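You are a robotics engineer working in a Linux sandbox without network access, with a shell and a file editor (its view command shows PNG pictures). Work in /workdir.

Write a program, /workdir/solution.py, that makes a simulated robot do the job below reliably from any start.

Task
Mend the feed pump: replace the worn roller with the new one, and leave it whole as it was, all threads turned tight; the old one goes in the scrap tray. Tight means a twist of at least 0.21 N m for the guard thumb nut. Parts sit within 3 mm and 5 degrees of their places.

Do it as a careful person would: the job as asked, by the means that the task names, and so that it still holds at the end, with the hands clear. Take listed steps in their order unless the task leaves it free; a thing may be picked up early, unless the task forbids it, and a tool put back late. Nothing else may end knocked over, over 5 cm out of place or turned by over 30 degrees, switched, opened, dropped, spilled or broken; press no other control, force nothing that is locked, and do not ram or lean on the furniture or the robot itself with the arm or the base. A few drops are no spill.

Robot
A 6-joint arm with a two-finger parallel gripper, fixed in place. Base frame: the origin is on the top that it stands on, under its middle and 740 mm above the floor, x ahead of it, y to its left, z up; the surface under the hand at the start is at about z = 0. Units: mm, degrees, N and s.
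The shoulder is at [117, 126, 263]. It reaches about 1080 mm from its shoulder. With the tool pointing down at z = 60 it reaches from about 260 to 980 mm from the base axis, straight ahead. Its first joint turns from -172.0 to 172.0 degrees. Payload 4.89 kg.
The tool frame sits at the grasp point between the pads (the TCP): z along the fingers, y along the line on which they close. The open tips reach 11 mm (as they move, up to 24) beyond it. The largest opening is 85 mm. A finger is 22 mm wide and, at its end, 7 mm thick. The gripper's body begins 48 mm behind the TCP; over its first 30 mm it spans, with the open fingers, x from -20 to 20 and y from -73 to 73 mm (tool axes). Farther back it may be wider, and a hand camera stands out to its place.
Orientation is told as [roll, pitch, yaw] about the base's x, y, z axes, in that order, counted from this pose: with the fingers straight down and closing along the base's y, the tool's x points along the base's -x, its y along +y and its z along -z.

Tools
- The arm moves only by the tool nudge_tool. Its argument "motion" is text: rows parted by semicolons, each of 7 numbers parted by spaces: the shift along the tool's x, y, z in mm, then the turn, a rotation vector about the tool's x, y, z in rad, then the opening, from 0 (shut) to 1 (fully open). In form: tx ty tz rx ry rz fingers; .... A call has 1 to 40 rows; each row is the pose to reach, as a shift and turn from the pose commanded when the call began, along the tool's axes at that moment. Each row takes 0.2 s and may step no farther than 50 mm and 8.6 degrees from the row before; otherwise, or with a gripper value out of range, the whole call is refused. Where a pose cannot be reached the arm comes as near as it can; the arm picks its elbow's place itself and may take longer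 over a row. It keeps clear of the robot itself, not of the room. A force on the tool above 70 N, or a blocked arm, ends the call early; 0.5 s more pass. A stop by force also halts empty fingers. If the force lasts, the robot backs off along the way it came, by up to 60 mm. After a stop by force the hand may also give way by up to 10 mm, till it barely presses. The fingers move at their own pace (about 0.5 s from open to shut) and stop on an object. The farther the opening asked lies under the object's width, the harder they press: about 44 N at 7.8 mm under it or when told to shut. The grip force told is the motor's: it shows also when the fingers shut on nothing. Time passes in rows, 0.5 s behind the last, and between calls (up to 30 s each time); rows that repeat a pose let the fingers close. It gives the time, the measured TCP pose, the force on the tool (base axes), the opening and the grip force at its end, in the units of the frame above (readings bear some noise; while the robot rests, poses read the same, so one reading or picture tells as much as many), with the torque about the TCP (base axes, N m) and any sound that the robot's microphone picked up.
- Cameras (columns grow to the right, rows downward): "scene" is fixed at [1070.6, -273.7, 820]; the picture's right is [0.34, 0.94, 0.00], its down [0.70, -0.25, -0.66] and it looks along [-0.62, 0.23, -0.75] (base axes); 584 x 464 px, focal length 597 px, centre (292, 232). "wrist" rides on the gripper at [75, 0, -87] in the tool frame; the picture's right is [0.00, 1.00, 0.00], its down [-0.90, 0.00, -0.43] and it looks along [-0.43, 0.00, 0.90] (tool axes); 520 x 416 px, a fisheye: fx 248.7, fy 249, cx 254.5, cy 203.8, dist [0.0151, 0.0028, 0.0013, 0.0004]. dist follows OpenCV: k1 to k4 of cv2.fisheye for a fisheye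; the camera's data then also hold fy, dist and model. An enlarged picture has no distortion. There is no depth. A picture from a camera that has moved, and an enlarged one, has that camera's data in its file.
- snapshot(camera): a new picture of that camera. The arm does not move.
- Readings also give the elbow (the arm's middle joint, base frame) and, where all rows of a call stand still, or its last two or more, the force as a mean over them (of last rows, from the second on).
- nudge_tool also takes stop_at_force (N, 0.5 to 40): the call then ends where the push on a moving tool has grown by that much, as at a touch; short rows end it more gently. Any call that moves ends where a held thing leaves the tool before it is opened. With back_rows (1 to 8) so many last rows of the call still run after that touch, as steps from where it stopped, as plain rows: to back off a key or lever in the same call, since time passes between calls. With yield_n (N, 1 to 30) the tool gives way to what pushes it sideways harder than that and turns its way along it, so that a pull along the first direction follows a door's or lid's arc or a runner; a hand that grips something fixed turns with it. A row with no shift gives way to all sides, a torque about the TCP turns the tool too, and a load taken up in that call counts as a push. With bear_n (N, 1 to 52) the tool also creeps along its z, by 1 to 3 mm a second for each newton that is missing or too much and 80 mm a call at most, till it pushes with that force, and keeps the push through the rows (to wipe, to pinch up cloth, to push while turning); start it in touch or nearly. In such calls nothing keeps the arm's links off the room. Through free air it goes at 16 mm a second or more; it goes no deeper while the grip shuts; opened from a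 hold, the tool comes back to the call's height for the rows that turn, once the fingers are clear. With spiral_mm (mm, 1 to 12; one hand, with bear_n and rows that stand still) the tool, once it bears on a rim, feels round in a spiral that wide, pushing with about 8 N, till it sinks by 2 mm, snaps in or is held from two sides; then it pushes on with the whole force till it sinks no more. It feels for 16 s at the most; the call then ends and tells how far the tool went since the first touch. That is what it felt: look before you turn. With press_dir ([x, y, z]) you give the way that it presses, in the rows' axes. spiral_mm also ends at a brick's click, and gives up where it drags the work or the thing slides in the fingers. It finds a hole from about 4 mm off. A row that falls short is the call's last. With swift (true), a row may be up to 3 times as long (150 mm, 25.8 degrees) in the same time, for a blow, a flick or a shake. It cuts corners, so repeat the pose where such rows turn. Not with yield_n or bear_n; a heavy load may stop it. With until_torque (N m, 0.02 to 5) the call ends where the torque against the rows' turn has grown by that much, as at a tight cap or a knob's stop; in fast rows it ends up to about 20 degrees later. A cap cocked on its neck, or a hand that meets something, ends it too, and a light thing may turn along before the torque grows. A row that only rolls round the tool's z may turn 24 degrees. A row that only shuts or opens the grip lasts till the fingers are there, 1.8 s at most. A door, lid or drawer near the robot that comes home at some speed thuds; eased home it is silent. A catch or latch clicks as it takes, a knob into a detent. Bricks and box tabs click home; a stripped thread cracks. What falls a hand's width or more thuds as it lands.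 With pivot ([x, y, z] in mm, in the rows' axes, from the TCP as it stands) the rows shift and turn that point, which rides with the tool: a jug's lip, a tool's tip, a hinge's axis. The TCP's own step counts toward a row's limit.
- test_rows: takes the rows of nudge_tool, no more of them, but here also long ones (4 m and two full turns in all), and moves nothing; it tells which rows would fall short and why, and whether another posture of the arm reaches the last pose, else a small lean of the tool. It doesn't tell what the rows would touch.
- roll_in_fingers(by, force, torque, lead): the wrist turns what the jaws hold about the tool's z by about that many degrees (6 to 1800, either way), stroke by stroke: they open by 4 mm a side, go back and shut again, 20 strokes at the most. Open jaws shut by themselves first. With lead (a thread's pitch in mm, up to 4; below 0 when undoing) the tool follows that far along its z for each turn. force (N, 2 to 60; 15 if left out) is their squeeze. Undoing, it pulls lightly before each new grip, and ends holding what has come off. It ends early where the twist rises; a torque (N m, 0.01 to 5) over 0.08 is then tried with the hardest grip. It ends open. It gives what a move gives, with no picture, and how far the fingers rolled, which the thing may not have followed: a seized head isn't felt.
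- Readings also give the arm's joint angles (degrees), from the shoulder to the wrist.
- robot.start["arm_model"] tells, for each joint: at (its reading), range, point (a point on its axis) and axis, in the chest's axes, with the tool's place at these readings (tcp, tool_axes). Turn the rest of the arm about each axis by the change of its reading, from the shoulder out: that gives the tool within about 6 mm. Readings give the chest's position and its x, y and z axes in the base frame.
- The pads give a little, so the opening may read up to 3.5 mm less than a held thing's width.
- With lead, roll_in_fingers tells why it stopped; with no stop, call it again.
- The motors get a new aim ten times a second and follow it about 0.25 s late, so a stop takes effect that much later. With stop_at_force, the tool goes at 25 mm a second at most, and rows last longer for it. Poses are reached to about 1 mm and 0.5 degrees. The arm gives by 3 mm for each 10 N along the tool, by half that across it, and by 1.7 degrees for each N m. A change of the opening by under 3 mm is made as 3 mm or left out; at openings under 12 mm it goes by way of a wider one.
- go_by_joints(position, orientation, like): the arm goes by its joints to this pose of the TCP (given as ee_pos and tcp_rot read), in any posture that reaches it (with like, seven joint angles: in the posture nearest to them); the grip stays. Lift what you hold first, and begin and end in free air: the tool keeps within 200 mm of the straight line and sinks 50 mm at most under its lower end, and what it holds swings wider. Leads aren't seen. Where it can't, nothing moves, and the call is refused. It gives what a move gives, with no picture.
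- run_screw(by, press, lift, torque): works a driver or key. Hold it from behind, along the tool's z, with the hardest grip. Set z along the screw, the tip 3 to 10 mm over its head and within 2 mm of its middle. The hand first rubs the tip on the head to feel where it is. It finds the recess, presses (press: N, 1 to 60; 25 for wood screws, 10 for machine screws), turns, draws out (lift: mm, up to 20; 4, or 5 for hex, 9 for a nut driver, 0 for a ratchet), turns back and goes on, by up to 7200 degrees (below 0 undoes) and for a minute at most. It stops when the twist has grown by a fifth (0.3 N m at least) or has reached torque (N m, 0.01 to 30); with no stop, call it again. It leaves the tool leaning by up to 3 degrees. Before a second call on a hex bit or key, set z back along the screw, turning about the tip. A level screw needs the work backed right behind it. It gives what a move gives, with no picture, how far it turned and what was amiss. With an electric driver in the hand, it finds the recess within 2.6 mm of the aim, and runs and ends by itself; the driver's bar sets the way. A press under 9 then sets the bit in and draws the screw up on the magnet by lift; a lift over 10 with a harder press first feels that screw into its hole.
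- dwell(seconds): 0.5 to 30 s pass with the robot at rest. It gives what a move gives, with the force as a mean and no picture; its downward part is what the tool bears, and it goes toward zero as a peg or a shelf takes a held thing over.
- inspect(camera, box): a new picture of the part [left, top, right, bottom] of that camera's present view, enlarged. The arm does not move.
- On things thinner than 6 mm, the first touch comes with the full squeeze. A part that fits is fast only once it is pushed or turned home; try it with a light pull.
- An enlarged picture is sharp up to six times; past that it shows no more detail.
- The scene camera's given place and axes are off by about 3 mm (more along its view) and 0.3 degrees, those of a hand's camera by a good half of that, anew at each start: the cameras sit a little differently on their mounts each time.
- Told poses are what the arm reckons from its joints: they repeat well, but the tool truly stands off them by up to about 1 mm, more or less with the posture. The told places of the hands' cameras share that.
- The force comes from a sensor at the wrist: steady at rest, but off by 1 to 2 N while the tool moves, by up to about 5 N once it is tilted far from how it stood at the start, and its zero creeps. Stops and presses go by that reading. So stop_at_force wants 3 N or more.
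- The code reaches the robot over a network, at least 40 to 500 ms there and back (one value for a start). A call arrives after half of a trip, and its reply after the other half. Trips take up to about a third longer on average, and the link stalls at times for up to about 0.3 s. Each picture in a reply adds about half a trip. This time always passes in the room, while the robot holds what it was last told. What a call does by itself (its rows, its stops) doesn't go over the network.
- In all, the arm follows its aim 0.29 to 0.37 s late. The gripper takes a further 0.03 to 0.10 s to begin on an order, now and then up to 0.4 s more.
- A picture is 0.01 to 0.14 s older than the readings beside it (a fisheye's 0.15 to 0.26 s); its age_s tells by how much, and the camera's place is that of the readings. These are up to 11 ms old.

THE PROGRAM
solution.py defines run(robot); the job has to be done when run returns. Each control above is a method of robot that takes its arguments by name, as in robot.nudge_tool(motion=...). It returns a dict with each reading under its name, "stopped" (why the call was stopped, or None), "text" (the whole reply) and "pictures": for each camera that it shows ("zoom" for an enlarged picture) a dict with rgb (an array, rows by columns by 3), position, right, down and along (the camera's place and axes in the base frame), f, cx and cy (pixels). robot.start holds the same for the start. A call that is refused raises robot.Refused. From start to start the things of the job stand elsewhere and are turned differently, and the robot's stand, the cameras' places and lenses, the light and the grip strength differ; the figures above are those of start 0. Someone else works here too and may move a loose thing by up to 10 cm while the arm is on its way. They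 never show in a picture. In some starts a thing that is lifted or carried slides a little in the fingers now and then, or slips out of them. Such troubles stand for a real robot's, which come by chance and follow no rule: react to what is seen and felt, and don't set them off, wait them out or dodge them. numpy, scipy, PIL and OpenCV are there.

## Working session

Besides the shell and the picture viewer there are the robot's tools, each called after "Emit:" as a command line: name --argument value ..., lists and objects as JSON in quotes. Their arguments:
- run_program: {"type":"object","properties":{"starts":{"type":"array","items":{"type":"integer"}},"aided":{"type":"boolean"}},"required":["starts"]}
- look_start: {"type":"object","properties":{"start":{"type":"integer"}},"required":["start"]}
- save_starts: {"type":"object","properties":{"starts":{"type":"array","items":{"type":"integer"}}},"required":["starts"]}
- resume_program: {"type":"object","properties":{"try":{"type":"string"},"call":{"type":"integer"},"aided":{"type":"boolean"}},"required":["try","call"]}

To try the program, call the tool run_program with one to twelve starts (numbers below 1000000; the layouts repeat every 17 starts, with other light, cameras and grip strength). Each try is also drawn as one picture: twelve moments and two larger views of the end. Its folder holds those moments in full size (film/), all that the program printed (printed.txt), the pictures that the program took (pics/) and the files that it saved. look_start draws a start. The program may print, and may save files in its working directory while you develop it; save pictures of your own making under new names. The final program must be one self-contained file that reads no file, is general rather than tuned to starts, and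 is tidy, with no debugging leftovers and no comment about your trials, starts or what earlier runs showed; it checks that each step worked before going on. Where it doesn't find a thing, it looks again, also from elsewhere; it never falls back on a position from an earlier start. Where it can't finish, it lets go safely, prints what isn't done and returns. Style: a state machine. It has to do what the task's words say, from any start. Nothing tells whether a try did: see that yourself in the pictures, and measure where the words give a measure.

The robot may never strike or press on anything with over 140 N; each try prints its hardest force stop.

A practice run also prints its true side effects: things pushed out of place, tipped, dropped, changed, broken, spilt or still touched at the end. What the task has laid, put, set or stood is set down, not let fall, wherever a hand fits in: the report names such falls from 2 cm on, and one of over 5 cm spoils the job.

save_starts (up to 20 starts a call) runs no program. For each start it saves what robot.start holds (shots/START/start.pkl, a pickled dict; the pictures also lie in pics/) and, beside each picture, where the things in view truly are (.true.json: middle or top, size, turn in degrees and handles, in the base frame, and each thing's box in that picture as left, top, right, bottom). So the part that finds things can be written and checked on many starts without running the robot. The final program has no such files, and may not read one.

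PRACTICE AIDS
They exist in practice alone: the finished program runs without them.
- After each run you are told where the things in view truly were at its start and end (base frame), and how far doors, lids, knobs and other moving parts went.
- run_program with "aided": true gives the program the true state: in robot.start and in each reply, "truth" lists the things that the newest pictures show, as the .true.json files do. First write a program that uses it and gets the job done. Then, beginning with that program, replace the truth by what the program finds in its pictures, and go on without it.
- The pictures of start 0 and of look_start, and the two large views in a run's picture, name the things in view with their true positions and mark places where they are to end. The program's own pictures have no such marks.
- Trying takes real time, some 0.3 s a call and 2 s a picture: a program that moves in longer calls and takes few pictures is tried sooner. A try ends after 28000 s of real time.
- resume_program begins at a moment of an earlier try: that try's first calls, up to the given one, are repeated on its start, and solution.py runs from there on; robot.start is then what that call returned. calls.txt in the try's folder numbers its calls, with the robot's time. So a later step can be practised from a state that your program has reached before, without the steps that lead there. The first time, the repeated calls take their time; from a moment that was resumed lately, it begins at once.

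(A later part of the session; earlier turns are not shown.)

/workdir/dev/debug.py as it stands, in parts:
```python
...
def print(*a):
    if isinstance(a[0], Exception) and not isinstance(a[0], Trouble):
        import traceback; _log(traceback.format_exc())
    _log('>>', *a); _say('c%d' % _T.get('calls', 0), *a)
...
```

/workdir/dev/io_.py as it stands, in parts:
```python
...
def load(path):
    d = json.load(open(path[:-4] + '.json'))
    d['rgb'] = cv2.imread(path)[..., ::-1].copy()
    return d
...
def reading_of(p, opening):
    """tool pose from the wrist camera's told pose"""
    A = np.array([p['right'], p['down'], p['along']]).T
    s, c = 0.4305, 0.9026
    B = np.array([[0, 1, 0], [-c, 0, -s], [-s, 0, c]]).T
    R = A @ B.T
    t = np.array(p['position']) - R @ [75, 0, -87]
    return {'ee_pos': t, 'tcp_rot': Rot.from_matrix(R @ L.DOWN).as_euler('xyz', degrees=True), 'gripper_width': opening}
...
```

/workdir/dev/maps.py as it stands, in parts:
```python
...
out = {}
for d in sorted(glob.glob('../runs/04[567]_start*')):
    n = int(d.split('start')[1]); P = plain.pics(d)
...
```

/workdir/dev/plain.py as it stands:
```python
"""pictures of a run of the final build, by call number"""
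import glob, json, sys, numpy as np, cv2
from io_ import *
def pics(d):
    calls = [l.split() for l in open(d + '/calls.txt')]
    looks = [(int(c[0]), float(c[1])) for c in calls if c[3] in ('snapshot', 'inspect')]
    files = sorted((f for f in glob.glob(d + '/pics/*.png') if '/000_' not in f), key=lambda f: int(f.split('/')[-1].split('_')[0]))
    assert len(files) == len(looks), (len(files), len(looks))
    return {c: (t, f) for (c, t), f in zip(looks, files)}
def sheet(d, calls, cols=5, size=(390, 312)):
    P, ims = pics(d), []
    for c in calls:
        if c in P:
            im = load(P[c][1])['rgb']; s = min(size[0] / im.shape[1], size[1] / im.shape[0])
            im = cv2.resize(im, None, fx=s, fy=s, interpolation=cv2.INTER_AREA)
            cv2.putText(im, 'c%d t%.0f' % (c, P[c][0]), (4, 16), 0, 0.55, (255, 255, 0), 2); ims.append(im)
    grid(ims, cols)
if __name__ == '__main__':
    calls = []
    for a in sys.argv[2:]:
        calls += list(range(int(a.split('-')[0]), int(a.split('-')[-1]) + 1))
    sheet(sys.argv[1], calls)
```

Emit:
run_program --starts '[3119,3120,3121,3122,3123,3124,3125,3126,3127,3128,3129,3130]'

```text
start 3119: the program ran to its end; ended at 520 s after 261 calls; force stops 0; side effects: none; picture: runs/050_start3119/film.png
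truly, at the start (base frame, mm): feed pump drive middle [608.0, -243.0, 69.0], turned -3.0 degrees; roller middle [609.0, -222.0, 73.0], turned -3.0 degrees; roller middle [589.0, -252.0, 73.0], turned -3.0 degrees; roller middle [247.0, -315.0, 13.0], turned -167.0 degrees; rotor spider middle [608.0, -238.0, 97.0], turned -3.0 degrees; rotor guard middle [608.0, -243.0, 125.0], turned -3.0 degrees; guard thumb nut middle [542.0, -239.0, 128.0], turned -3.0 degrees; guard thumb nut middle [674.0, -247.0, 128.0], turned -3.0 degrees; worn roller middle [625.0, -255.0, 73.0], turned -3.0 degrees; scrap tray inside top [877.0, -256.0, 4.0], turned -35.0 degrees
truly, at the end (base frame, mm): feed pump drive middle [608.0, -243.0, 69.0], turned -3.0 degrees; roller middle [609.0, -222.0, 73.0], turned -3.0 degrees; roller middle [589.0, -252.0, 73.0], turned -3.0 degrees; roller middle [625.0, -255.0, 73.0], turned -125.0 degrees; rotor spider middle [608.0, -238.0, 97.0], turned -3.0 degrees; rotor guard middle [608.0, -244.0, 124.0], turned -3.0 degrees; guard thumb nut middle [542.0, -239.0, 128.0], turned -180.0 degrees; guard thumb nut middle [674.0, -247.0, 128.0], turned 104.0 degrees; worn roller middle [877.0, -257.0, 17.0], turned 5.0 degrees; scrap tray inside top [877.0, -256.0, 4.0], turned -35.0 degrees; scrap tray middle [877.0, -256.0, 15.0], turned -35.0 degrees; feed pump leaflet middle [641.0, 81.0, 133.0], turned -21.0 degrees
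the thumb nut 1 is tight: 0.42 N m
the thumb nut 2 is tight: 0.53 N m
The pump is mended.

start 3120: the program ran to its end; ended at 590 s after 350 calls; force stops 0; side effects: none; picture: runs/050_start3120/film.png
truly, at the start (base frame, mm): feed pump drive middle [484.0, -169.0, 69.0], turned 7.0 degrees; roller middle [481.0, -148.0, 73.0], turned 7.0 degrees; roller middle [467.0, -181.0, 73.0], turned 7.0 degrees; roller middle [270.0, -231.0, 13.0], turned -55.0 degrees; rotor spider middle [483.0, -163.0, 97.0], turned 7.0 degrees; rotor guard middle [484.0, -169.0, 125.0], turned 7.0 degrees; guard thumb nut middle [419.0, -177.0, 128.0], turned 7.0 degrees; guard thumb nut middle [550.0, -160.0, 128.0], turned 7.0 degrees; worn roller middle [503.0, -177.0, 73.0], turned 7.0 degrees; scrap tray inside top [729.0, -180.0, 4.0], turned -39.0 degrees; feed pump leaflet middle [465.0, 113.0, 133.0], turned 17.0 degrees
truly, at the end (base frame, mm): feed pump drive middle [484.0, -168.0, 69.0], turned 7.0 degrees; roller middle [481.0, -147.0, 73.0], turned 7.0 degrees; roller middle [467.0, -181.0, 73.0], turned 7.0 degrees; roller middle [503.0, -176.0, 73.0], turned 159.0 degrees; rotor spider middle [483.0, -163.0, 97.0], turned 7.0 degrees; rotor guard middle [483.0, -168.0, 124.0], turned 7.0 degrees; guard thumb nut middle [418.0, -176.0, 128.0], turned -147.0 degrees; guard thumb nut middle [549.0, -160.0, 128.0], turned -40.0 degrees; worn roller middle [729.0, -180.0, 17.0], turned 14.0 degrees; scrap tray inside top [729.0, -180.0, 4.0], turned -39.0 degrees; scrap tray middle [729.0, -180.0, 15.0], turned -39.0 degrees; feed pump leaflet middle [469.0, 112.0, 133.0], turned 18.0 degrees
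the new roller is not where it was
the hand met something on the way to the new roller
the hand met something on the way to the new roller
the hand met something on the way to the new roller
the thumb nut 1 is tight: 0.42 N m
the thumb nut 2 is tight: 0.45 N m
The pump is mended.

start 3121: the program ran to its end; ended at 580 s after 296 calls; force stops 0; side effects: none; picture: runs/050_start3121/film.png
truly, at the start (base frame, mm): feed pump drive middle [350.0, -388.0, 69.0], turned -36.0 degrees; roller middle [363.0, -371.0, 73.0], turned -36.0 degrees; roller middle [329.0, -386.0, 73.0], turned -36.0 degrees; roller middle [355.0, -226.0, 13.0], turned -95.0 degrees; rotor spider middle [353.0, -384.0, 97.0], turned -36.0 degrees; rotor guard middle [350.0, -388.0, 125.0], turned -36.0 degrees; guard thumb nut middle [297.0, -350.0, 128.0], turned -36.0 degrees; guard thumb nut middle [404.0, -427.0, 128.0], turned -36.0 degrees; worn roller middle [359.0, -407.0, 73.0], turned -36.0 degrees; scrap tray inside top [510.0, -533.0, 4.0], turned -78.0 degrees; feed pump leaflet middle [447.0, -83.0, 133.0], turned -43.0 degrees; scrap tray middle [510.0, -533.0, 15.0], turned -78.0 degrees
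truly, at the end (base frame, mm): feed pump drive middle [350.0, -388.0, 69.0], turned -36.0 degrees; roller middle [363.0, -371.0, 73.0], turned -36.0 degrees; roller middle [329.0, -386.0, 73.0], turned -36.0 degrees; roller middle [359.0, -407.0, 73.0], turned 130.0 degrees; rotor spider middle [353.0, -383.0, 97.0], turned -36.0 degrees; rotor guard middle [350.0, -387.0, 124.0], turned -36.0 degrees; guard thumb nut middle [297.0, -349.0, 128.0], turned 101.0 degrees; guard thumb nut middle [404.0, -426.0, 128.0], turned -87.0 degrees; worn roller middle [510.0, -533.0, 17.0], turned -40.0 degrees; scrap tray inside top [510.0, -533.0, 4.0], turned -78.0 degrees; scrap tray middle [510.0, -533.0, 15.0], turned -78.0 degrees
the new roller is not where it was
the thumb nut 1 is tight: 0.41 N m
the thumb nut 2 is tight: 0.40 N m
The pump is mended.

start 3122: the program ran to its end; ended at 510 s after 279 calls; force stops 0; side effects: none; picture: runs/050_start3122/film.png
truly, at the start (base frame, mm): feed pump drive middle [547.0, -63.0, 69.0], turned -50.0 degrees; roller middle [527.0, -56.0, 73.0], turned -50.0 degrees; roller middle [318.0, -130.0, 13.0], turned 69.0 degrees; rotor spider middle [551.0, -60.0, 97.0], turned -50.0 degrees; rotor guard middle [547.0, -63.0, 125.0], turned -50.0 degrees; guard thumb nut middle [505.0, -13.0, 128.0], turned -50.0 degrees; guard thumb nut middle [590.0, -114.0, 128.0], turned -50.0 degrees; worn roller middle [551.0, -84.0, 73.0], turned -50.0 degrees; scrap tray inside top [781.0, -23.0, 4.0], turned -27.0 degrees
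truly, at the end (base frame, mm): feed pump drive middle [547.0, -63.0, 69.0], turned -50.0 degrees; roller middle [563.0, -50.0, 73.0], turned -50.0 degrees; roller middle [527.0, -56.0, 73.0], turned -50.0 degrees; roller middle [551.0, -84.0, 73.0], turned -40.0 degrees; rotor spider middle [551.0, -60.0, 97.0], turned -49.0 degrees; rotor guard middle [547.0, -63.0, 124.0], turned -50.0 degrees; guard thumb nut middle [504.0, -13.0, 128.0], turned 13.0 degrees; guard thumb nut middle [590.0, -114.0, 128.0], turned 53.0 degrees; worn roller middle [781.0, -23.0, 17.0], turned -44.0 degrees; scrap tray inside top [781.0, -23.0, 4.0], turned -27.0 degrees; scrap tray middle [781.0, -23.0, 15.0], turned -27.0 degrees; feed pump leaflet middle [582.0, 255.0, 133.0], turned 15.0 degrees
the thumb nut 1 is tight: 0.41 N m
the thumb nut 2 is tight: 0.43 N m
The pump is mended.

start 3123: the program ran to its end; ended at 579 s after 300 calls; force stops 0; side effects: none; picture: runs/050_start3123/film.png
truly, at the start (base frame, mm): feed pump drive middle [605.0, -157.0, 69.0], turned -24.0 degrees; roller middle [613.0, -138.0, 73.0], turned -24.0 degrees; roller middle [584.0, -159.0, 73.0], turned -24.0 degrees; roller middle [455.0, -158.0, 13.0], turned 104.0 degrees; rotor spider middle [607.0, -152.0, 97.0], turned -24.0 degrees; rotor guard middle [605.0, -157.0, 125.0], turned -24.0 degrees; guard thumb nut middle [545.0, -129.0, 128.0], turned -24.0 degrees; guard thumb nut middle [665.0, -184.0, 128.0], turned -24.0 degrees; worn roller middle [617.0, -174.0, 73.0], turned -24.0 degrees; scrap tray inside top [858.0, -171.0, 4.0], turned -1.0 degrees; feed pump leaflet middle [586.0, 125.0, 133.0], turned 18.0 degrees; scrap tray middle [858.0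, -171.0, 15.0], turned -1.0 degrees
truly, at the end (base frame, mm): feed pump drive middle [604.0, -157.0, 69.0], turned -24.0 degrees; roller middle [613.0, -138.0, 73.0], turned -24.0 degrees; roller middle [583.0, -159.0, 73.0], turned -24.0 degrees; roller middle [617.0, -174.0, 73.0], turned 62.0 degrees; rotor spider middle [607.0, -152.0, 97.0], turned -25.0 degrees; rotor guard middle [605.0, -158.0, 124.0], turned -24.0 degrees; guard thumb nut middle [544.0, -130.0, 128.0], turned 154.0 degrees; guard thumb nut middle [665.0, -184.0, 128.0], turned -45.0 degrees; worn roller middle [858.0, -171.0, 17.0], turned -16.0 degrees; scrap tray inside top [858.0, -171.0, 4.0], turned -1.0 degrees; scrap tray middle [858.0, -171.0, 15.0], turned -1.0 degrees; feed pump leaflet middle [586.0, 125.0, 133.0], turned 18.0 degrees
the thumb nut 1 is tight: 0.44 N m
the thumb nut 2 is tight: 0.40 N m
The pump is mended.

start 3124: the program ran to its end; ended at 608 s after 298 calls; force stops 0; side effects: none; picture: runs/050_start3124/film.png
truly, at the start (base frame, mm): feed pump drive middle [552.0, -83.0, 69.0], turned 11.0 degrees; roller middle [548.0, -63.0, 73.0], turned 11.0 degrees; roller middle [536.0, -97.0, 73.0], turned 11.0 degrees; roller middle [320.0, 70.0, 13.0], turned -166.0 degrees; rotor spider middle [551.0, -78.0, 97.0], turned 11.0 degrees; rotor guard middle [552.0, -83.0, 125.0], turned 11.0 degrees; guard thumb nut middle [487.0, -96.0, 128.0], turned 11.0 degrees; guard thumb nut middle [616.0, -71.0, 128.0], turned 11.0 degrees; worn roller middle [571.0, -90.0, 73.0], turned 11.0 degrees; scrap tray inside top [747.0, -180.0, 4.0], turned 3.0 degrees; feed pump leaflet middle [515.0, 255.0, 133.0], turned 7.0 degrees
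truly, at the end (base frame, mm): feed pump drive middle [551.0, -83.0, 69.0], turned 11.0 degrees; roller middle [547.0, -62.0, 73.0], turned 11.0 degrees; roller middle [535.0, -97.0, 73.0], turned 11.0 degrees; roller middle [571.0, -90.0, 73.0], turned -155.0 degrees; rotor spider middle [550.0, -78.0, 97.0], turned 11.0 degrees; rotor guard middle [551.0, -83.0, 124.0], turned 10.0 degrees; guard thumb nut middle [486.0, -95.0, 128.0], turned 155.0 degrees; guard thumb nut middle [616.0, -71.0, 128.0], turned -134.0 degrees; worn roller middle [747.0, -181.0, 17.0], turned 1.0 degrees; scrap tray inside top [747.0, -180.0, 4.0], turned 3.0 degrees; scrap tray middle [747.0, -180.0, 15.0], turned 3.0 degrees
the thumb nut 1 is tight: 0.40 N m
the thumb nut 2 is tight: 0.40 N m
The pump is mended.

start 3125: the program ran to its end; ended at 525 s after 259 calls; force stops 0; side effects: none; picture: runs/050_start3125/film.png
truly, at the start (base frame, mm): feed pump drive middle [437.0, -54.0, 69.0], turned -6.0 degrees; roller middle [439.0, -33.0, 73.0], turned -6.0 degrees; roller middle [418.0, -62.0, 73.0], turned -6.0 degrees; roller middle [470.0, 68.0, 13.0], turned 108.0 degrees; rotor spider middle [438.0, -49.0, 97.0], turned -6.0 degrees; rotor guard middle [437.0, -54.0, 125.0], turned -6.0 degrees; guard thumb nut middle [371.0, -47.0, 128.0], turned -6.0 degrees; guard thumb nut middle [503.0, -60.0, 128.0], turned -6.0 degrees; worn roller middle [454.0, -66.0, 73.0], turned -6.0 degrees; scrap tray inside top [676.0, -106.0, 4.0], turned -37.0 degrees; feed pump leaflet middle [539.0, 251.0, 133.0], turned -5.0 degrees
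truly, at the end (base frame, mm): feed pump drive middle [437.0, -54.0, 69.0], turned -6.0 degrees; roller middle [439.0, -33.0, 73.0], turned -6.0 degrees; roller middle [418.0, -62.0, 73.0], turned -6.0 degrees; roller middle [454.0, -66.0, 73.0], turned -4.0 degrees; rotor spider middle [437.0, -48.0, 97.0], turned -6.0 degrees; rotor guard middle [437.0, -54.0, 124.0], turned -6.0 degrees; guard thumb nut middle [371.0, -47.0, 128.0], turned 71.0 degrees; guard thumb nut middle [502.0, -60.0, 128.0], turned -110.0 degrees; worn roller middle [677.0, -107.0, 17.0], turned 7.0 degrees; scrap tray inside top [676.0, -106.0, 4.0], turned -37.0 degrees; scrap tray middle [676.0, -106.0, 15.0], turned -37.0 degrees; feed pump leaflet middle [539.0, 251.0, 133.0], turned -5.0 degrees
the thumb nut 1 is tight: 0.47 N m
the thumb nut 2 is tight: 0.49 N m
The pump is mended.

start 3126: the program ran to its end; ended at 744 s after 306 calls; force stops 0; side effects: none; picture: runs/050_start3126/film.png
truly, at the start (base frame, mm): feed pump drive middle [544.0, -217.0, 69.0], turned -14.0 degrees; roller middle [549.0, -196.0, 73.0], turned -14.0 degrees; roller middle [524.0, -222.0, 73.0], turned -14.0 degrees; roller middle [336.0, -363.0, 13.0], turned -148.0 degrees; rotor spider middle [545.0, -212.0, 97.0], turned -14.0 degrees; rotor guard middle [544.0, -217.0, 125.0], turned -14.0 degrees; guard thumb nut middle [480.0, -200.0, 128.0], turned -14.0 degrees; guard thumb nut middle [608.0, -233.0, 128.0], turned -14.0 degrees; worn roller middle [559.0, -231.0, 73.0], turned -14.0 degrees; scrap tray inside top [792.0, -256.0, 4.0], turned 4.0 degrees
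truly, at the end (base frame, mm): feed pump drive middle [544.0, -217.0, 69.0], turned -14.0 degrees; roller middle [549.0, -197.0, 73.0], turned -14.0 degrees; roller middle [523.0, -223.0, 73.0], turned -14.0 degrees; roller middle [559.0, -232.0, 73.0], turned -158.0 degrees; rotor spider middle [545.0, -212.0, 97.0], turned -14.0 degrees; rotor guard middle [543.0, -217.0, 124.0], turned -14.0 degrees; guard thumb nut middle [480.0, -201.0, 128.0], turned 175.0 degrees; guard thumb nut middle [607.0, -233.0, 128.0], turned -56.0 degrees; worn roller middle [792.0, -256.0, 17.0], turned -16.0 degrees; scrap tray inside top [792.0, -256.0, 4.0], turned 4.0 degrees; scrap tray middle [792.0, -256.0, 15.0], turned 4.0 degrees
the spider is not where it was
the spider is not where it was
the thumb nut 1 is tight: 0.47 N m
the thumb nut 2 is tight: 0.43 N m
The pump is mended.

start 3127: the program ran to its end; ended at 543 s after 333 calls; force stops 0; side effects: none; picture: runs/050_start3127/film.png
truly, at the start (base frame, mm): feed pump drive middle [442.0, 1.0, 69.0], turned -14.0 degrees; roller middle [447.0, 22.0, 73.0], turned -14.0 degrees; roller middle [422.0, -5.0, 73.0], turned -14.0 degrees; roller middle [267.0, -139.0, 13.0], turned 140.0 degrees; rotor spider middle [443.0, 6.0, 97.0], turned -14.0 degrees; rotor guard middle [442.0, 1.0, 125.0], turned -14.0 degrees; guard thumb nut middle [378.0, 17.0, 128.0], turned -14.0 degrees; guard thumb nut middle [506.0, -14.0, 128.0], turned -14.0 degrees; worn roller middle [457.0, -13.0, 73.0], turned -14.0 degrees; scrap tray inside top [731.0, -31.0, 4.0], turned 21.0 degrees
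truly, at the end (base frame, mm): feed pump drive middle [442.0, 2.0, 69.0], turned -14.0 degrees; roller middle [447.0, 22.0, 73.0], turned -14.0 degrees; roller middle [422.0, -4.0, 73.0], turned -13.0 degrees; roller middle [457.0, -13.0, 73.0], turned 99.0 degrees; rotor spider middle [443.0, 6.0, 97.0], turned -14.0 degrees; rotor guard middle [442.0, 1.0, 124.0], turned -14.0 degrees; guard thumb nut middle [378.0, 17.0, 128.0], turned -140.0 degrees; guard thumb nut middle [506.0, -14.0, 128.0], turned -118.0 degrees; worn roller middle [732.0, -33.0, 17.0], turned -10.0 degrees; scrap tray inside top [731.0, -31.0, 4.0], turned 21.0 degrees; scrap tray middle [731.0, -31.0, 15.0], turned 21.0 degrees; feed pump leaflet middle [601.0, 258.0, 133.0], turned 11.0 degrees
the new roller is not where it was
the thumb nut 1 is tight: 0.46 N m
the thumb nut 2 is tight: 0.47 N m
The pump is mended.

start 3128: the program ran to its end; ended at 634 s after 343 calls; force stops 0; side effects: none; picture: runs/050_start3128/film.png
truly, at the start (base frame, mm): feed pump drive middle [472.0, -46.0, 69.0], turned 53.0 degrees; roller middle [455.0, -33.0, 73.0], turned 53.0 degrees; roller middle [469.0, -66.0, 73.0], turned 53.0 degrees; roller middle [219.0, -200.0, 13.0], turned 17.0 degrees; rotor spider middle [467.0, -42.0, 97.0], turned 53.0 degrees; rotor guard middle [472.0, -46.0, 125.0], turned 53.0 degrees; guard thumb nut middle [432.0, -98.0, 128.0], turned 53.0 degrees; guard thumb nut middle [512.0, 7.0, 128.0], turned 53.0 degrees; worn roller middle [491.0, -38.0, 73.0], turned 53.0 degrees; scrap tray inside top [721.0, 2.0, 4.0], turned -151.0 degrees
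truly, at the end (base frame, mm): feed pump drive middle [471.0, -45.0, 69.0], turned 52.0 degrees; roller middle [455.0, -33.0, 73.0], turned 52.0 degrees; roller middle [468.0, -66.0, 73.0], turned 52.0 degrees; roller middle [491.0, -37.0, 73.0], turned -111.0 degrees; rotor spider middle [467.0, -42.0, 97.0], turned 52.0 degrees; rotor guard middle [471.0, -45.0, 124.0], turned 52.0 degrees; guard thumb nut middle [431.0, -98.0, 128.0], turned 134.0 degrees; guard thumb nut middle [511.0, 7.0, 128.0], turned -14.0 degrees; worn roller middle [722.0, 1.0, 17.0], turned 58.0 degrees; scrap tray inside top [721.0, 2.0, 4.0], turned -151.0 degrees; scrap tray middle [721.0, 2.0, 15.0], turned -151.0 degrees; feed pump leaflet middle [558.0, 235.0, 133.0], turned 13.0 degrees
the spider is not where it was
the thumb nut 1 is tight: 0.42 N m
the thumb nut 2 is tight: 0.52 N m
The pump is mended.

start 3129: the program ran to its end; ended at 541 s after 289 calls; force stops 0; side effects: none; picture: runs/050_start3129/film.png
truly, at the start (base frame, mm): feed pump drive middle [499.0, -278.0, 69.0], turned -7.0 degrees; roller middle [501.0, -257.0, 73.0], turned -7.0 degrees; roller middle [479.0, -286.0, 73.0], turned -7.0 degrees; roller middle [387.0, -438.0, 13.0], turned 141.0 degrees; rotor spider middle [499.0, -272.0, 97.0], turned -7.0 degrees; rotor guard middle [499.0, -278.0, 125.0], turned -7.0 degrees; guard thumb nut middle [433.0, -269.0, 128.0], turned -7.0 degrees; guard thumb nut middle [564.0, -286.0, 128.0], turned -7.0 degrees; worn roller middle [516.0, -290.0, 73.0], turned -7.0 degrees; scrap tray inside top [652.0, -436.0, 4.0], turned -21.0 degrees
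truly, at the end (base frame, mm): feed pump drive middle [499.0, -277.0, 69.0], turned -7.0 degrees; roller middle [501.0, -257.0, 73.0], turned -7.0 degrees; roller middle [479.0, -286.0, 73.0], turned -7.0 degrees; roller middle [515.0, -290.0, 73.0], turned 164.0 degrees; rotor spider middle [499.0, -272.0, 97.0], turned -7.0 degrees; rotor guard middle [499.0, -278.0, 124.0], turned -7.0 degrees; guard thumb nut middle [433.0, -269.0, 128.0], turned 83.0 degrees; guard thumb nut middle [564.0, -286.0, 128.0], turned -143.0 degrees; worn roller middle [653.0, -436.0, 17.0], turned -6.0 degrees; scrap tray inside top [652.0, -436.0, 4.0], turned -21.0 degrees; scrap tray middle [652.0, -436.0, 15.0], turned -21.0 degrees; feed pump leaflet middle [653.0, -35.0, 133.0], turned -43.0 degrees
the thumb nut 1 is tight: 0.43 N m
the thumb nut 2 has left the fingers
the thumb nut 2 is tight: 0.45 N m
The pump is mended.

start 3130: the program ran to its end; ended at 513 s after 226 calls; force stops 0; side effects: none; picture: runs/050_start3130/film.png
truly, at the start (base frame, mm): feed pump drive middle [570.0, -153.0, 69.0], turned 50.0 degrees; roller middle [554.0, -139.0, 73.0], turned 50.0 degrees; roller middle [567.0, -173.0, 73.0], turned 50.0 degrees; roller middle [326.0, -37.0, 13.0], turned 36.0 degrees; rotor spider middle [566.0, -149.0, 97.0], turned 50.0 degrees; rotor guard middle [570.0, -153.0, 125.0], turned 50.0 degrees; guard thumb nut middle [528.0, -203.0, 128.0], turned 50.0 degrees; guard thumb nut middle [612.0, -102.0, 128.0], turned 50.0 degrees; worn roller middle [590.0, -145.0, 73.0], turned 50.0 degrees; scrap tray inside top [793.0, -205.0, 4.0], turned -7.0 degrees; feed pump leaflet middle [512.0, 127.0, 133.0], turned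 4.0 degrees
truly, at the end (base frame, mm): feed pump drive middle [570.0, -152.0, 69.0], turned 50.0 degrees; roller middle [554.0, -139.0, 73.0], turned 50.0 degrees; roller middle [566.0, -173.0, 73.0], turned 50.0 degrees; roller middle [610.0, -28.0, 13.0], turned 51.0 degrees; rotor spider middle [665.0, -239.0, 11.0], turned 165.0 degrees; rotor guard middle [834.0, -54.0, 13.0], turned -45.0 degrees; guard thumb nut middle [761.0, -90.0, 8.0], turned 152.0 degrees; guard thumb nut middle [426.0, -138.0, 8.0], turned -9.0 degrees; worn roller middle [794.0, -205.0, 17.0], turned 44.0 degrees; scrap tray inside top [793.0, -205.0, 4.0], turned -7.0 degrees; feed pump leaflet middle [512.0, 127.0, 133.0], turned 4.0 degrees; scrap tray middle [793.0, -205.0, 15.0], turned -7.0 degrees
the new roller is not where it was
the new roller is not where it was
the new roller is not where it was
the fingers cannot get at the new roller
the fingers cannot get at the new roller
the fingers cannot get at the new roller
the fingers cannot get at the new roller
the fingers cannot get at the new roller
the fingers cannot get at the new roller
the fingers cannot get at the new roller
the fingers cannot get at the new roller
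the fingers cannot get at the new roller
NOT DONE: the new roller is not fitted
NOT DONE: the spider is not fitted
NOT DONE: the guard is not fitted
NOT DONE: the thumb nut 1 is not fitted
NOT DONE: the thumb nut 2 is not fitted
```

View /workdir/runs/050_start3130/film.png

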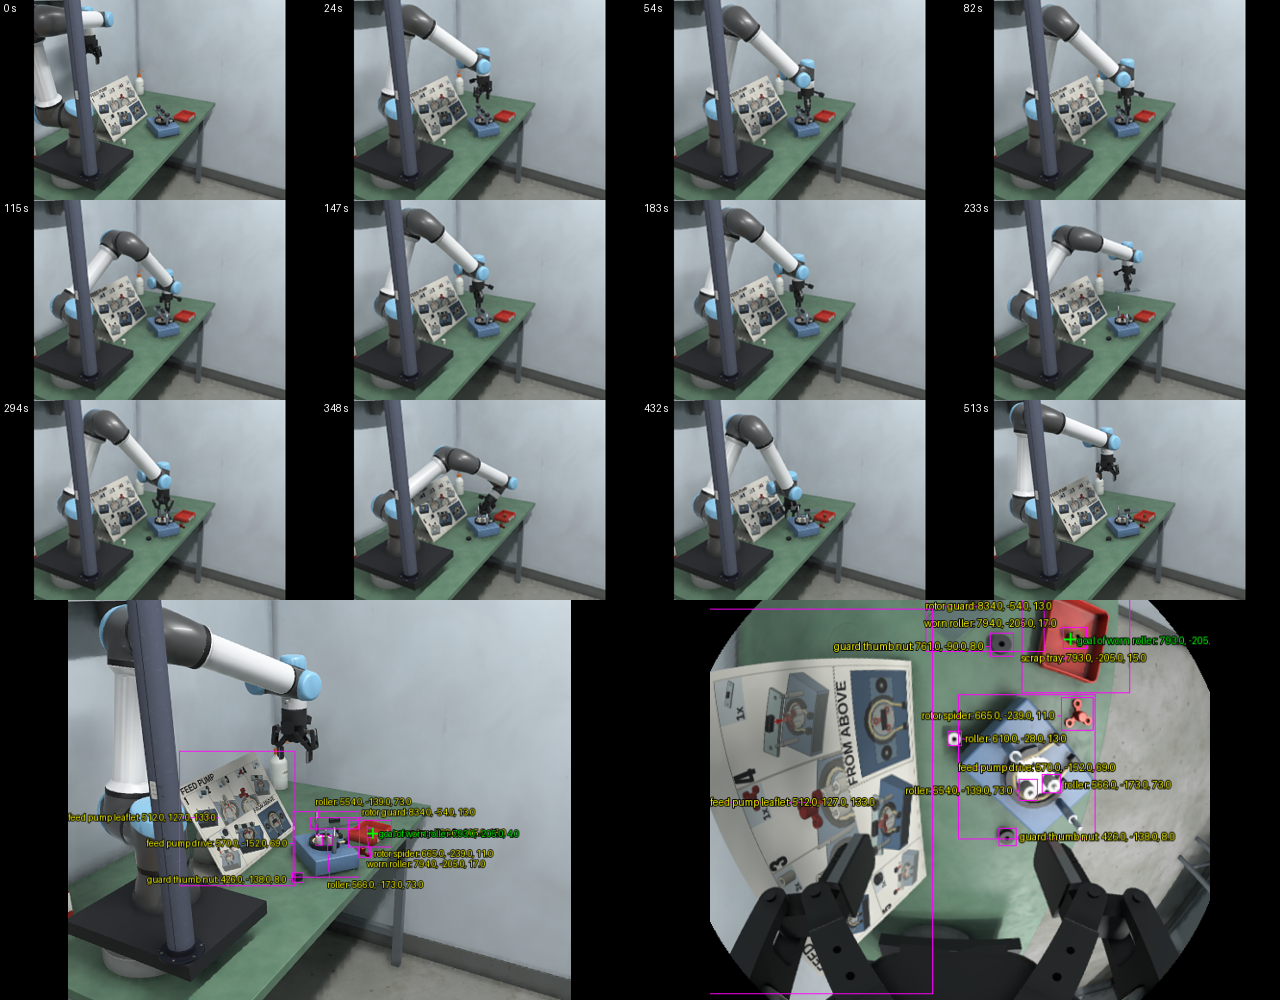

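```bash
cd /workdir; cat > dev/where.py <<'E'
import plain, json, sys, numpy as np
from io_ import *
d, t0, t1 = '../runs/' + sys.argv[1], float(sys.argv[2]), float(sys.argv[3])
last = None
for c, (t, f) in plain.pics(d).items():
    if t0 < t < t1:
        r = reading_of(json.load(open(f[:-4] + '.json')), 85); p = np.round(r['ee_pos']).astype(int).tolist()
        if last is None or np.abs(np.subtract(p, last)).max() > 2: print(c, t, p, np.round(r['tcp_rot']), f.split('/')[-1])
        last = p
E
cd dev; python3 where.py 050_start3130 250 600; sed -n '120,226p' ../runs/050_start3130/calls.txt | awk '{printf "%s %s %s; ", $1,$2,substr($4,1,4)}'
```

```text
89 252.8 [571, -153, 137] [   0.    0. -160.] 117_zoom.png
96 265.1 [414, -199, 191] [   0.    0. -135.] 125_wrist.png
99 270.8 [666, -235, 192] [  0.   0. -45.] 128_wrist.png
101 273.7 [667, -235, 74] [  0.  -0. -45.] 130_zoom.png
107 285.8 [571, -154, 191] [  0.   0. -45.] 137_zoom.png
111 291.1 [591, -147, 192] [ 0. -0. 21.] 141_zoom.png
113 294.2 [591, -147, 116] [ 0. -0. 21.] 143_zoom.png
120 306.5 [797, -207, 191] [ 0. -0. 22.] 151_zoom.png
122 309.4 [795, -206, 82] [-0. -0. 23.] 153_zoom.png
130 323.9 [329, -40, 191] [ -0.  25. -45.] 162_wrist.png
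133 328.3 [348, -60, 48] [  0.  44. -45.] 166_zoom.png
139 340.0 [711, -60, 191] [  0.  44. -30.] 172_wrist.png
141 342.9 [711, -60, 67] [  0.  44. -30.] 174_zoom.png
148 355.6 [699, -54, 191] [  0.   0. -15.] 182_wrist.png
151 359.7 [702, -56, 55] [  0.   0. -15.] 185_zoom.png
154 364.1 [664, -23, 379] [-0.  0. -5.] 188_wrist.png
162 375.8 [625, -34, 299] [ 0. -0.  3.] 197_zoom.png
169 392.2 [624, -32, 191] [-0.  0. 40.] 205_wrist.png
172 396.3 [621, -35, 58] [  0. -12.  40.] 208_zoom.png
175 402.0 [586, -2, 379] [-0.  0. -3.] 211_wrist.png
182 411.7 [625, -33, 299] [-0.  0.  3.] 219_zoom.png
189 427.8 [624, -33, 191] [-0. -0. 41.] 226_wrist.png
192 432.0 [621, -36, 58] [  0. -12.  41.] 230_zoom.png
195 437.4 [586, -2, 380] [-0.  0. -3.] 233_wrist.png
203 449.5 [625, -34, 299] [0. 0. 3.] 241_zoom.png
215 478.5 [568, 4, 378] [ 0. -0. -3.] 254_wrist.png
221 487.6 [611, -30, 299] [ 0. -0.  3.] 261_zoom.png
120 306.5 insp; 121 308.8 nudg; 122 309.4 insp; 123 310.2 insp; 124 312.3 nudg; 125 314.9 nudg; 126 316.4 nudg; 127 318.0 nudg; 128 318.8 test; 129 323.4 nudg; 130 323.9 snap; 131 324.7 insp; 132 327.8 nudg; 133 328.3 insp; 134 330.1 nudg; 135 332.7 nudg; 136 334.3 nudg; 137 335.4 test; 138 339.5 nudg; 139 340.0 snap; 140 342.3 nudg; 141 342.9 insp; 142 344.9 nudg; 143 347.6 nudg; 144 349.1 nudg; 145 350.7 nudg; 146 351.3 test; 147 355.1 nudg; 148 355.6 snap; 149 356.5 insp; 150 359.1 nudg; 151 359.7 insp; 152 360.5 test; 153 363.7 nudg; 154 364.1 snap; 155 365.2 insp; 156 366.6 test; 157 367.1 insp; 158 368.2 insp; 159 370.0 insp; 160 372.0 insp; 161 375.3 nudg; 162 375.8 insp; 163 378.7 nudg; 164 379.2 insp; 165 382.1 nudg; 166 382.7 insp; 167 387.2 test; 168 391.7 nudg; 169 392.2 snap; 170 393.0 insp; 171 395.8 nudg; 172 396.3 insp; 173 397.2 test; 174 401.5 nudg; 175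 402.0 snap; 176 403.0 insp; 177 404.5 test; 178 405.0 insp; 179 406.2 insp; 180 408.2 insp; 181 411.2 nudg; 182 411.7 insp; 183 414.6 nudg; 184 415.1 insp; 185 417.9 nudg; 186 418.4 insp; 187 422.9 test; 188 427.3 nudg; 189 427.8 snap; 190 428.7 insp; 191 431.5 nudg; 192 432.0 insp; 193 432.8 test; 194 437.0 nudg; 195 437.4 snap; 196 438.4 insp; 197 439.9 test; 198 440.4 insp; 199 442.4 insp; 200 443.7 insp; 201 445.4 insp; 202 449.1 nudg; 203 449.5 insp; 204 452.4 nudg; 205 452.9 insp; 206 455.7 nudg; 207 456.2 insp; 208 461.8 test; 209 467.4 nudg; 210 470.2 nudg; 211 472.2 nudg; 212 473.8 nudg; 213 474.3 test; 214 477.9 nudg; 215 478.5 snap; 216 479.5 insp; 217 481.1 test; 218 481.6 insp; 219 483.4 insp; 220 487.0 nudg; 221 487.6 insp; 222 490.5 nudg; 223 490.9 insp; 224 493.9 nudg; 225 494.4 insp; 226 513.2 nudg; 
```

```bash
cd /workdir; md5sum solution.py keep/v026.py; wc -l solution.py src/*.py; cd dev; python3 plain.py ../runs/050_start3130 148-225; tail -60 ../runs/050_start3130/printed.txt
```

```text
5f7822cb3025a54bac8fda79414accc4  solution.py
5f7822cb3025a54bac8fda79414accc4  keep/v026.py
  1940 solution.py
   104 src/a_head.py
   132 src/b_shapes.py
   283 src/c_view.py
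   301 src/d_things.py
   255 src/e_arm.py
   441 src/f_worker.py
   424 src/g_job.py
  3880 total
the new roller is not where it was
the new roller is not where it was
the new roller is not where it was
the fingers cannot get at the new roller
the fingers cannot get at the new roller
the fingers cannot get at the new roller
the fingers cannot get at the new roller
the fingers cannot get at the new roller
the fingers cannot get at the new roller
the fingers cannot get at the new roller
the fingers cannot get at the new roller
the fingers cannot get at the new roller
NOT DONE: the new roller is not fitted
NOT DONE: the spider is not fitted
NOT DONE: the guard is not fitted
NOT DONE: the thumb nut 1 is not fitted
NOT DONE: the thumb nut 2 is not fitted
```

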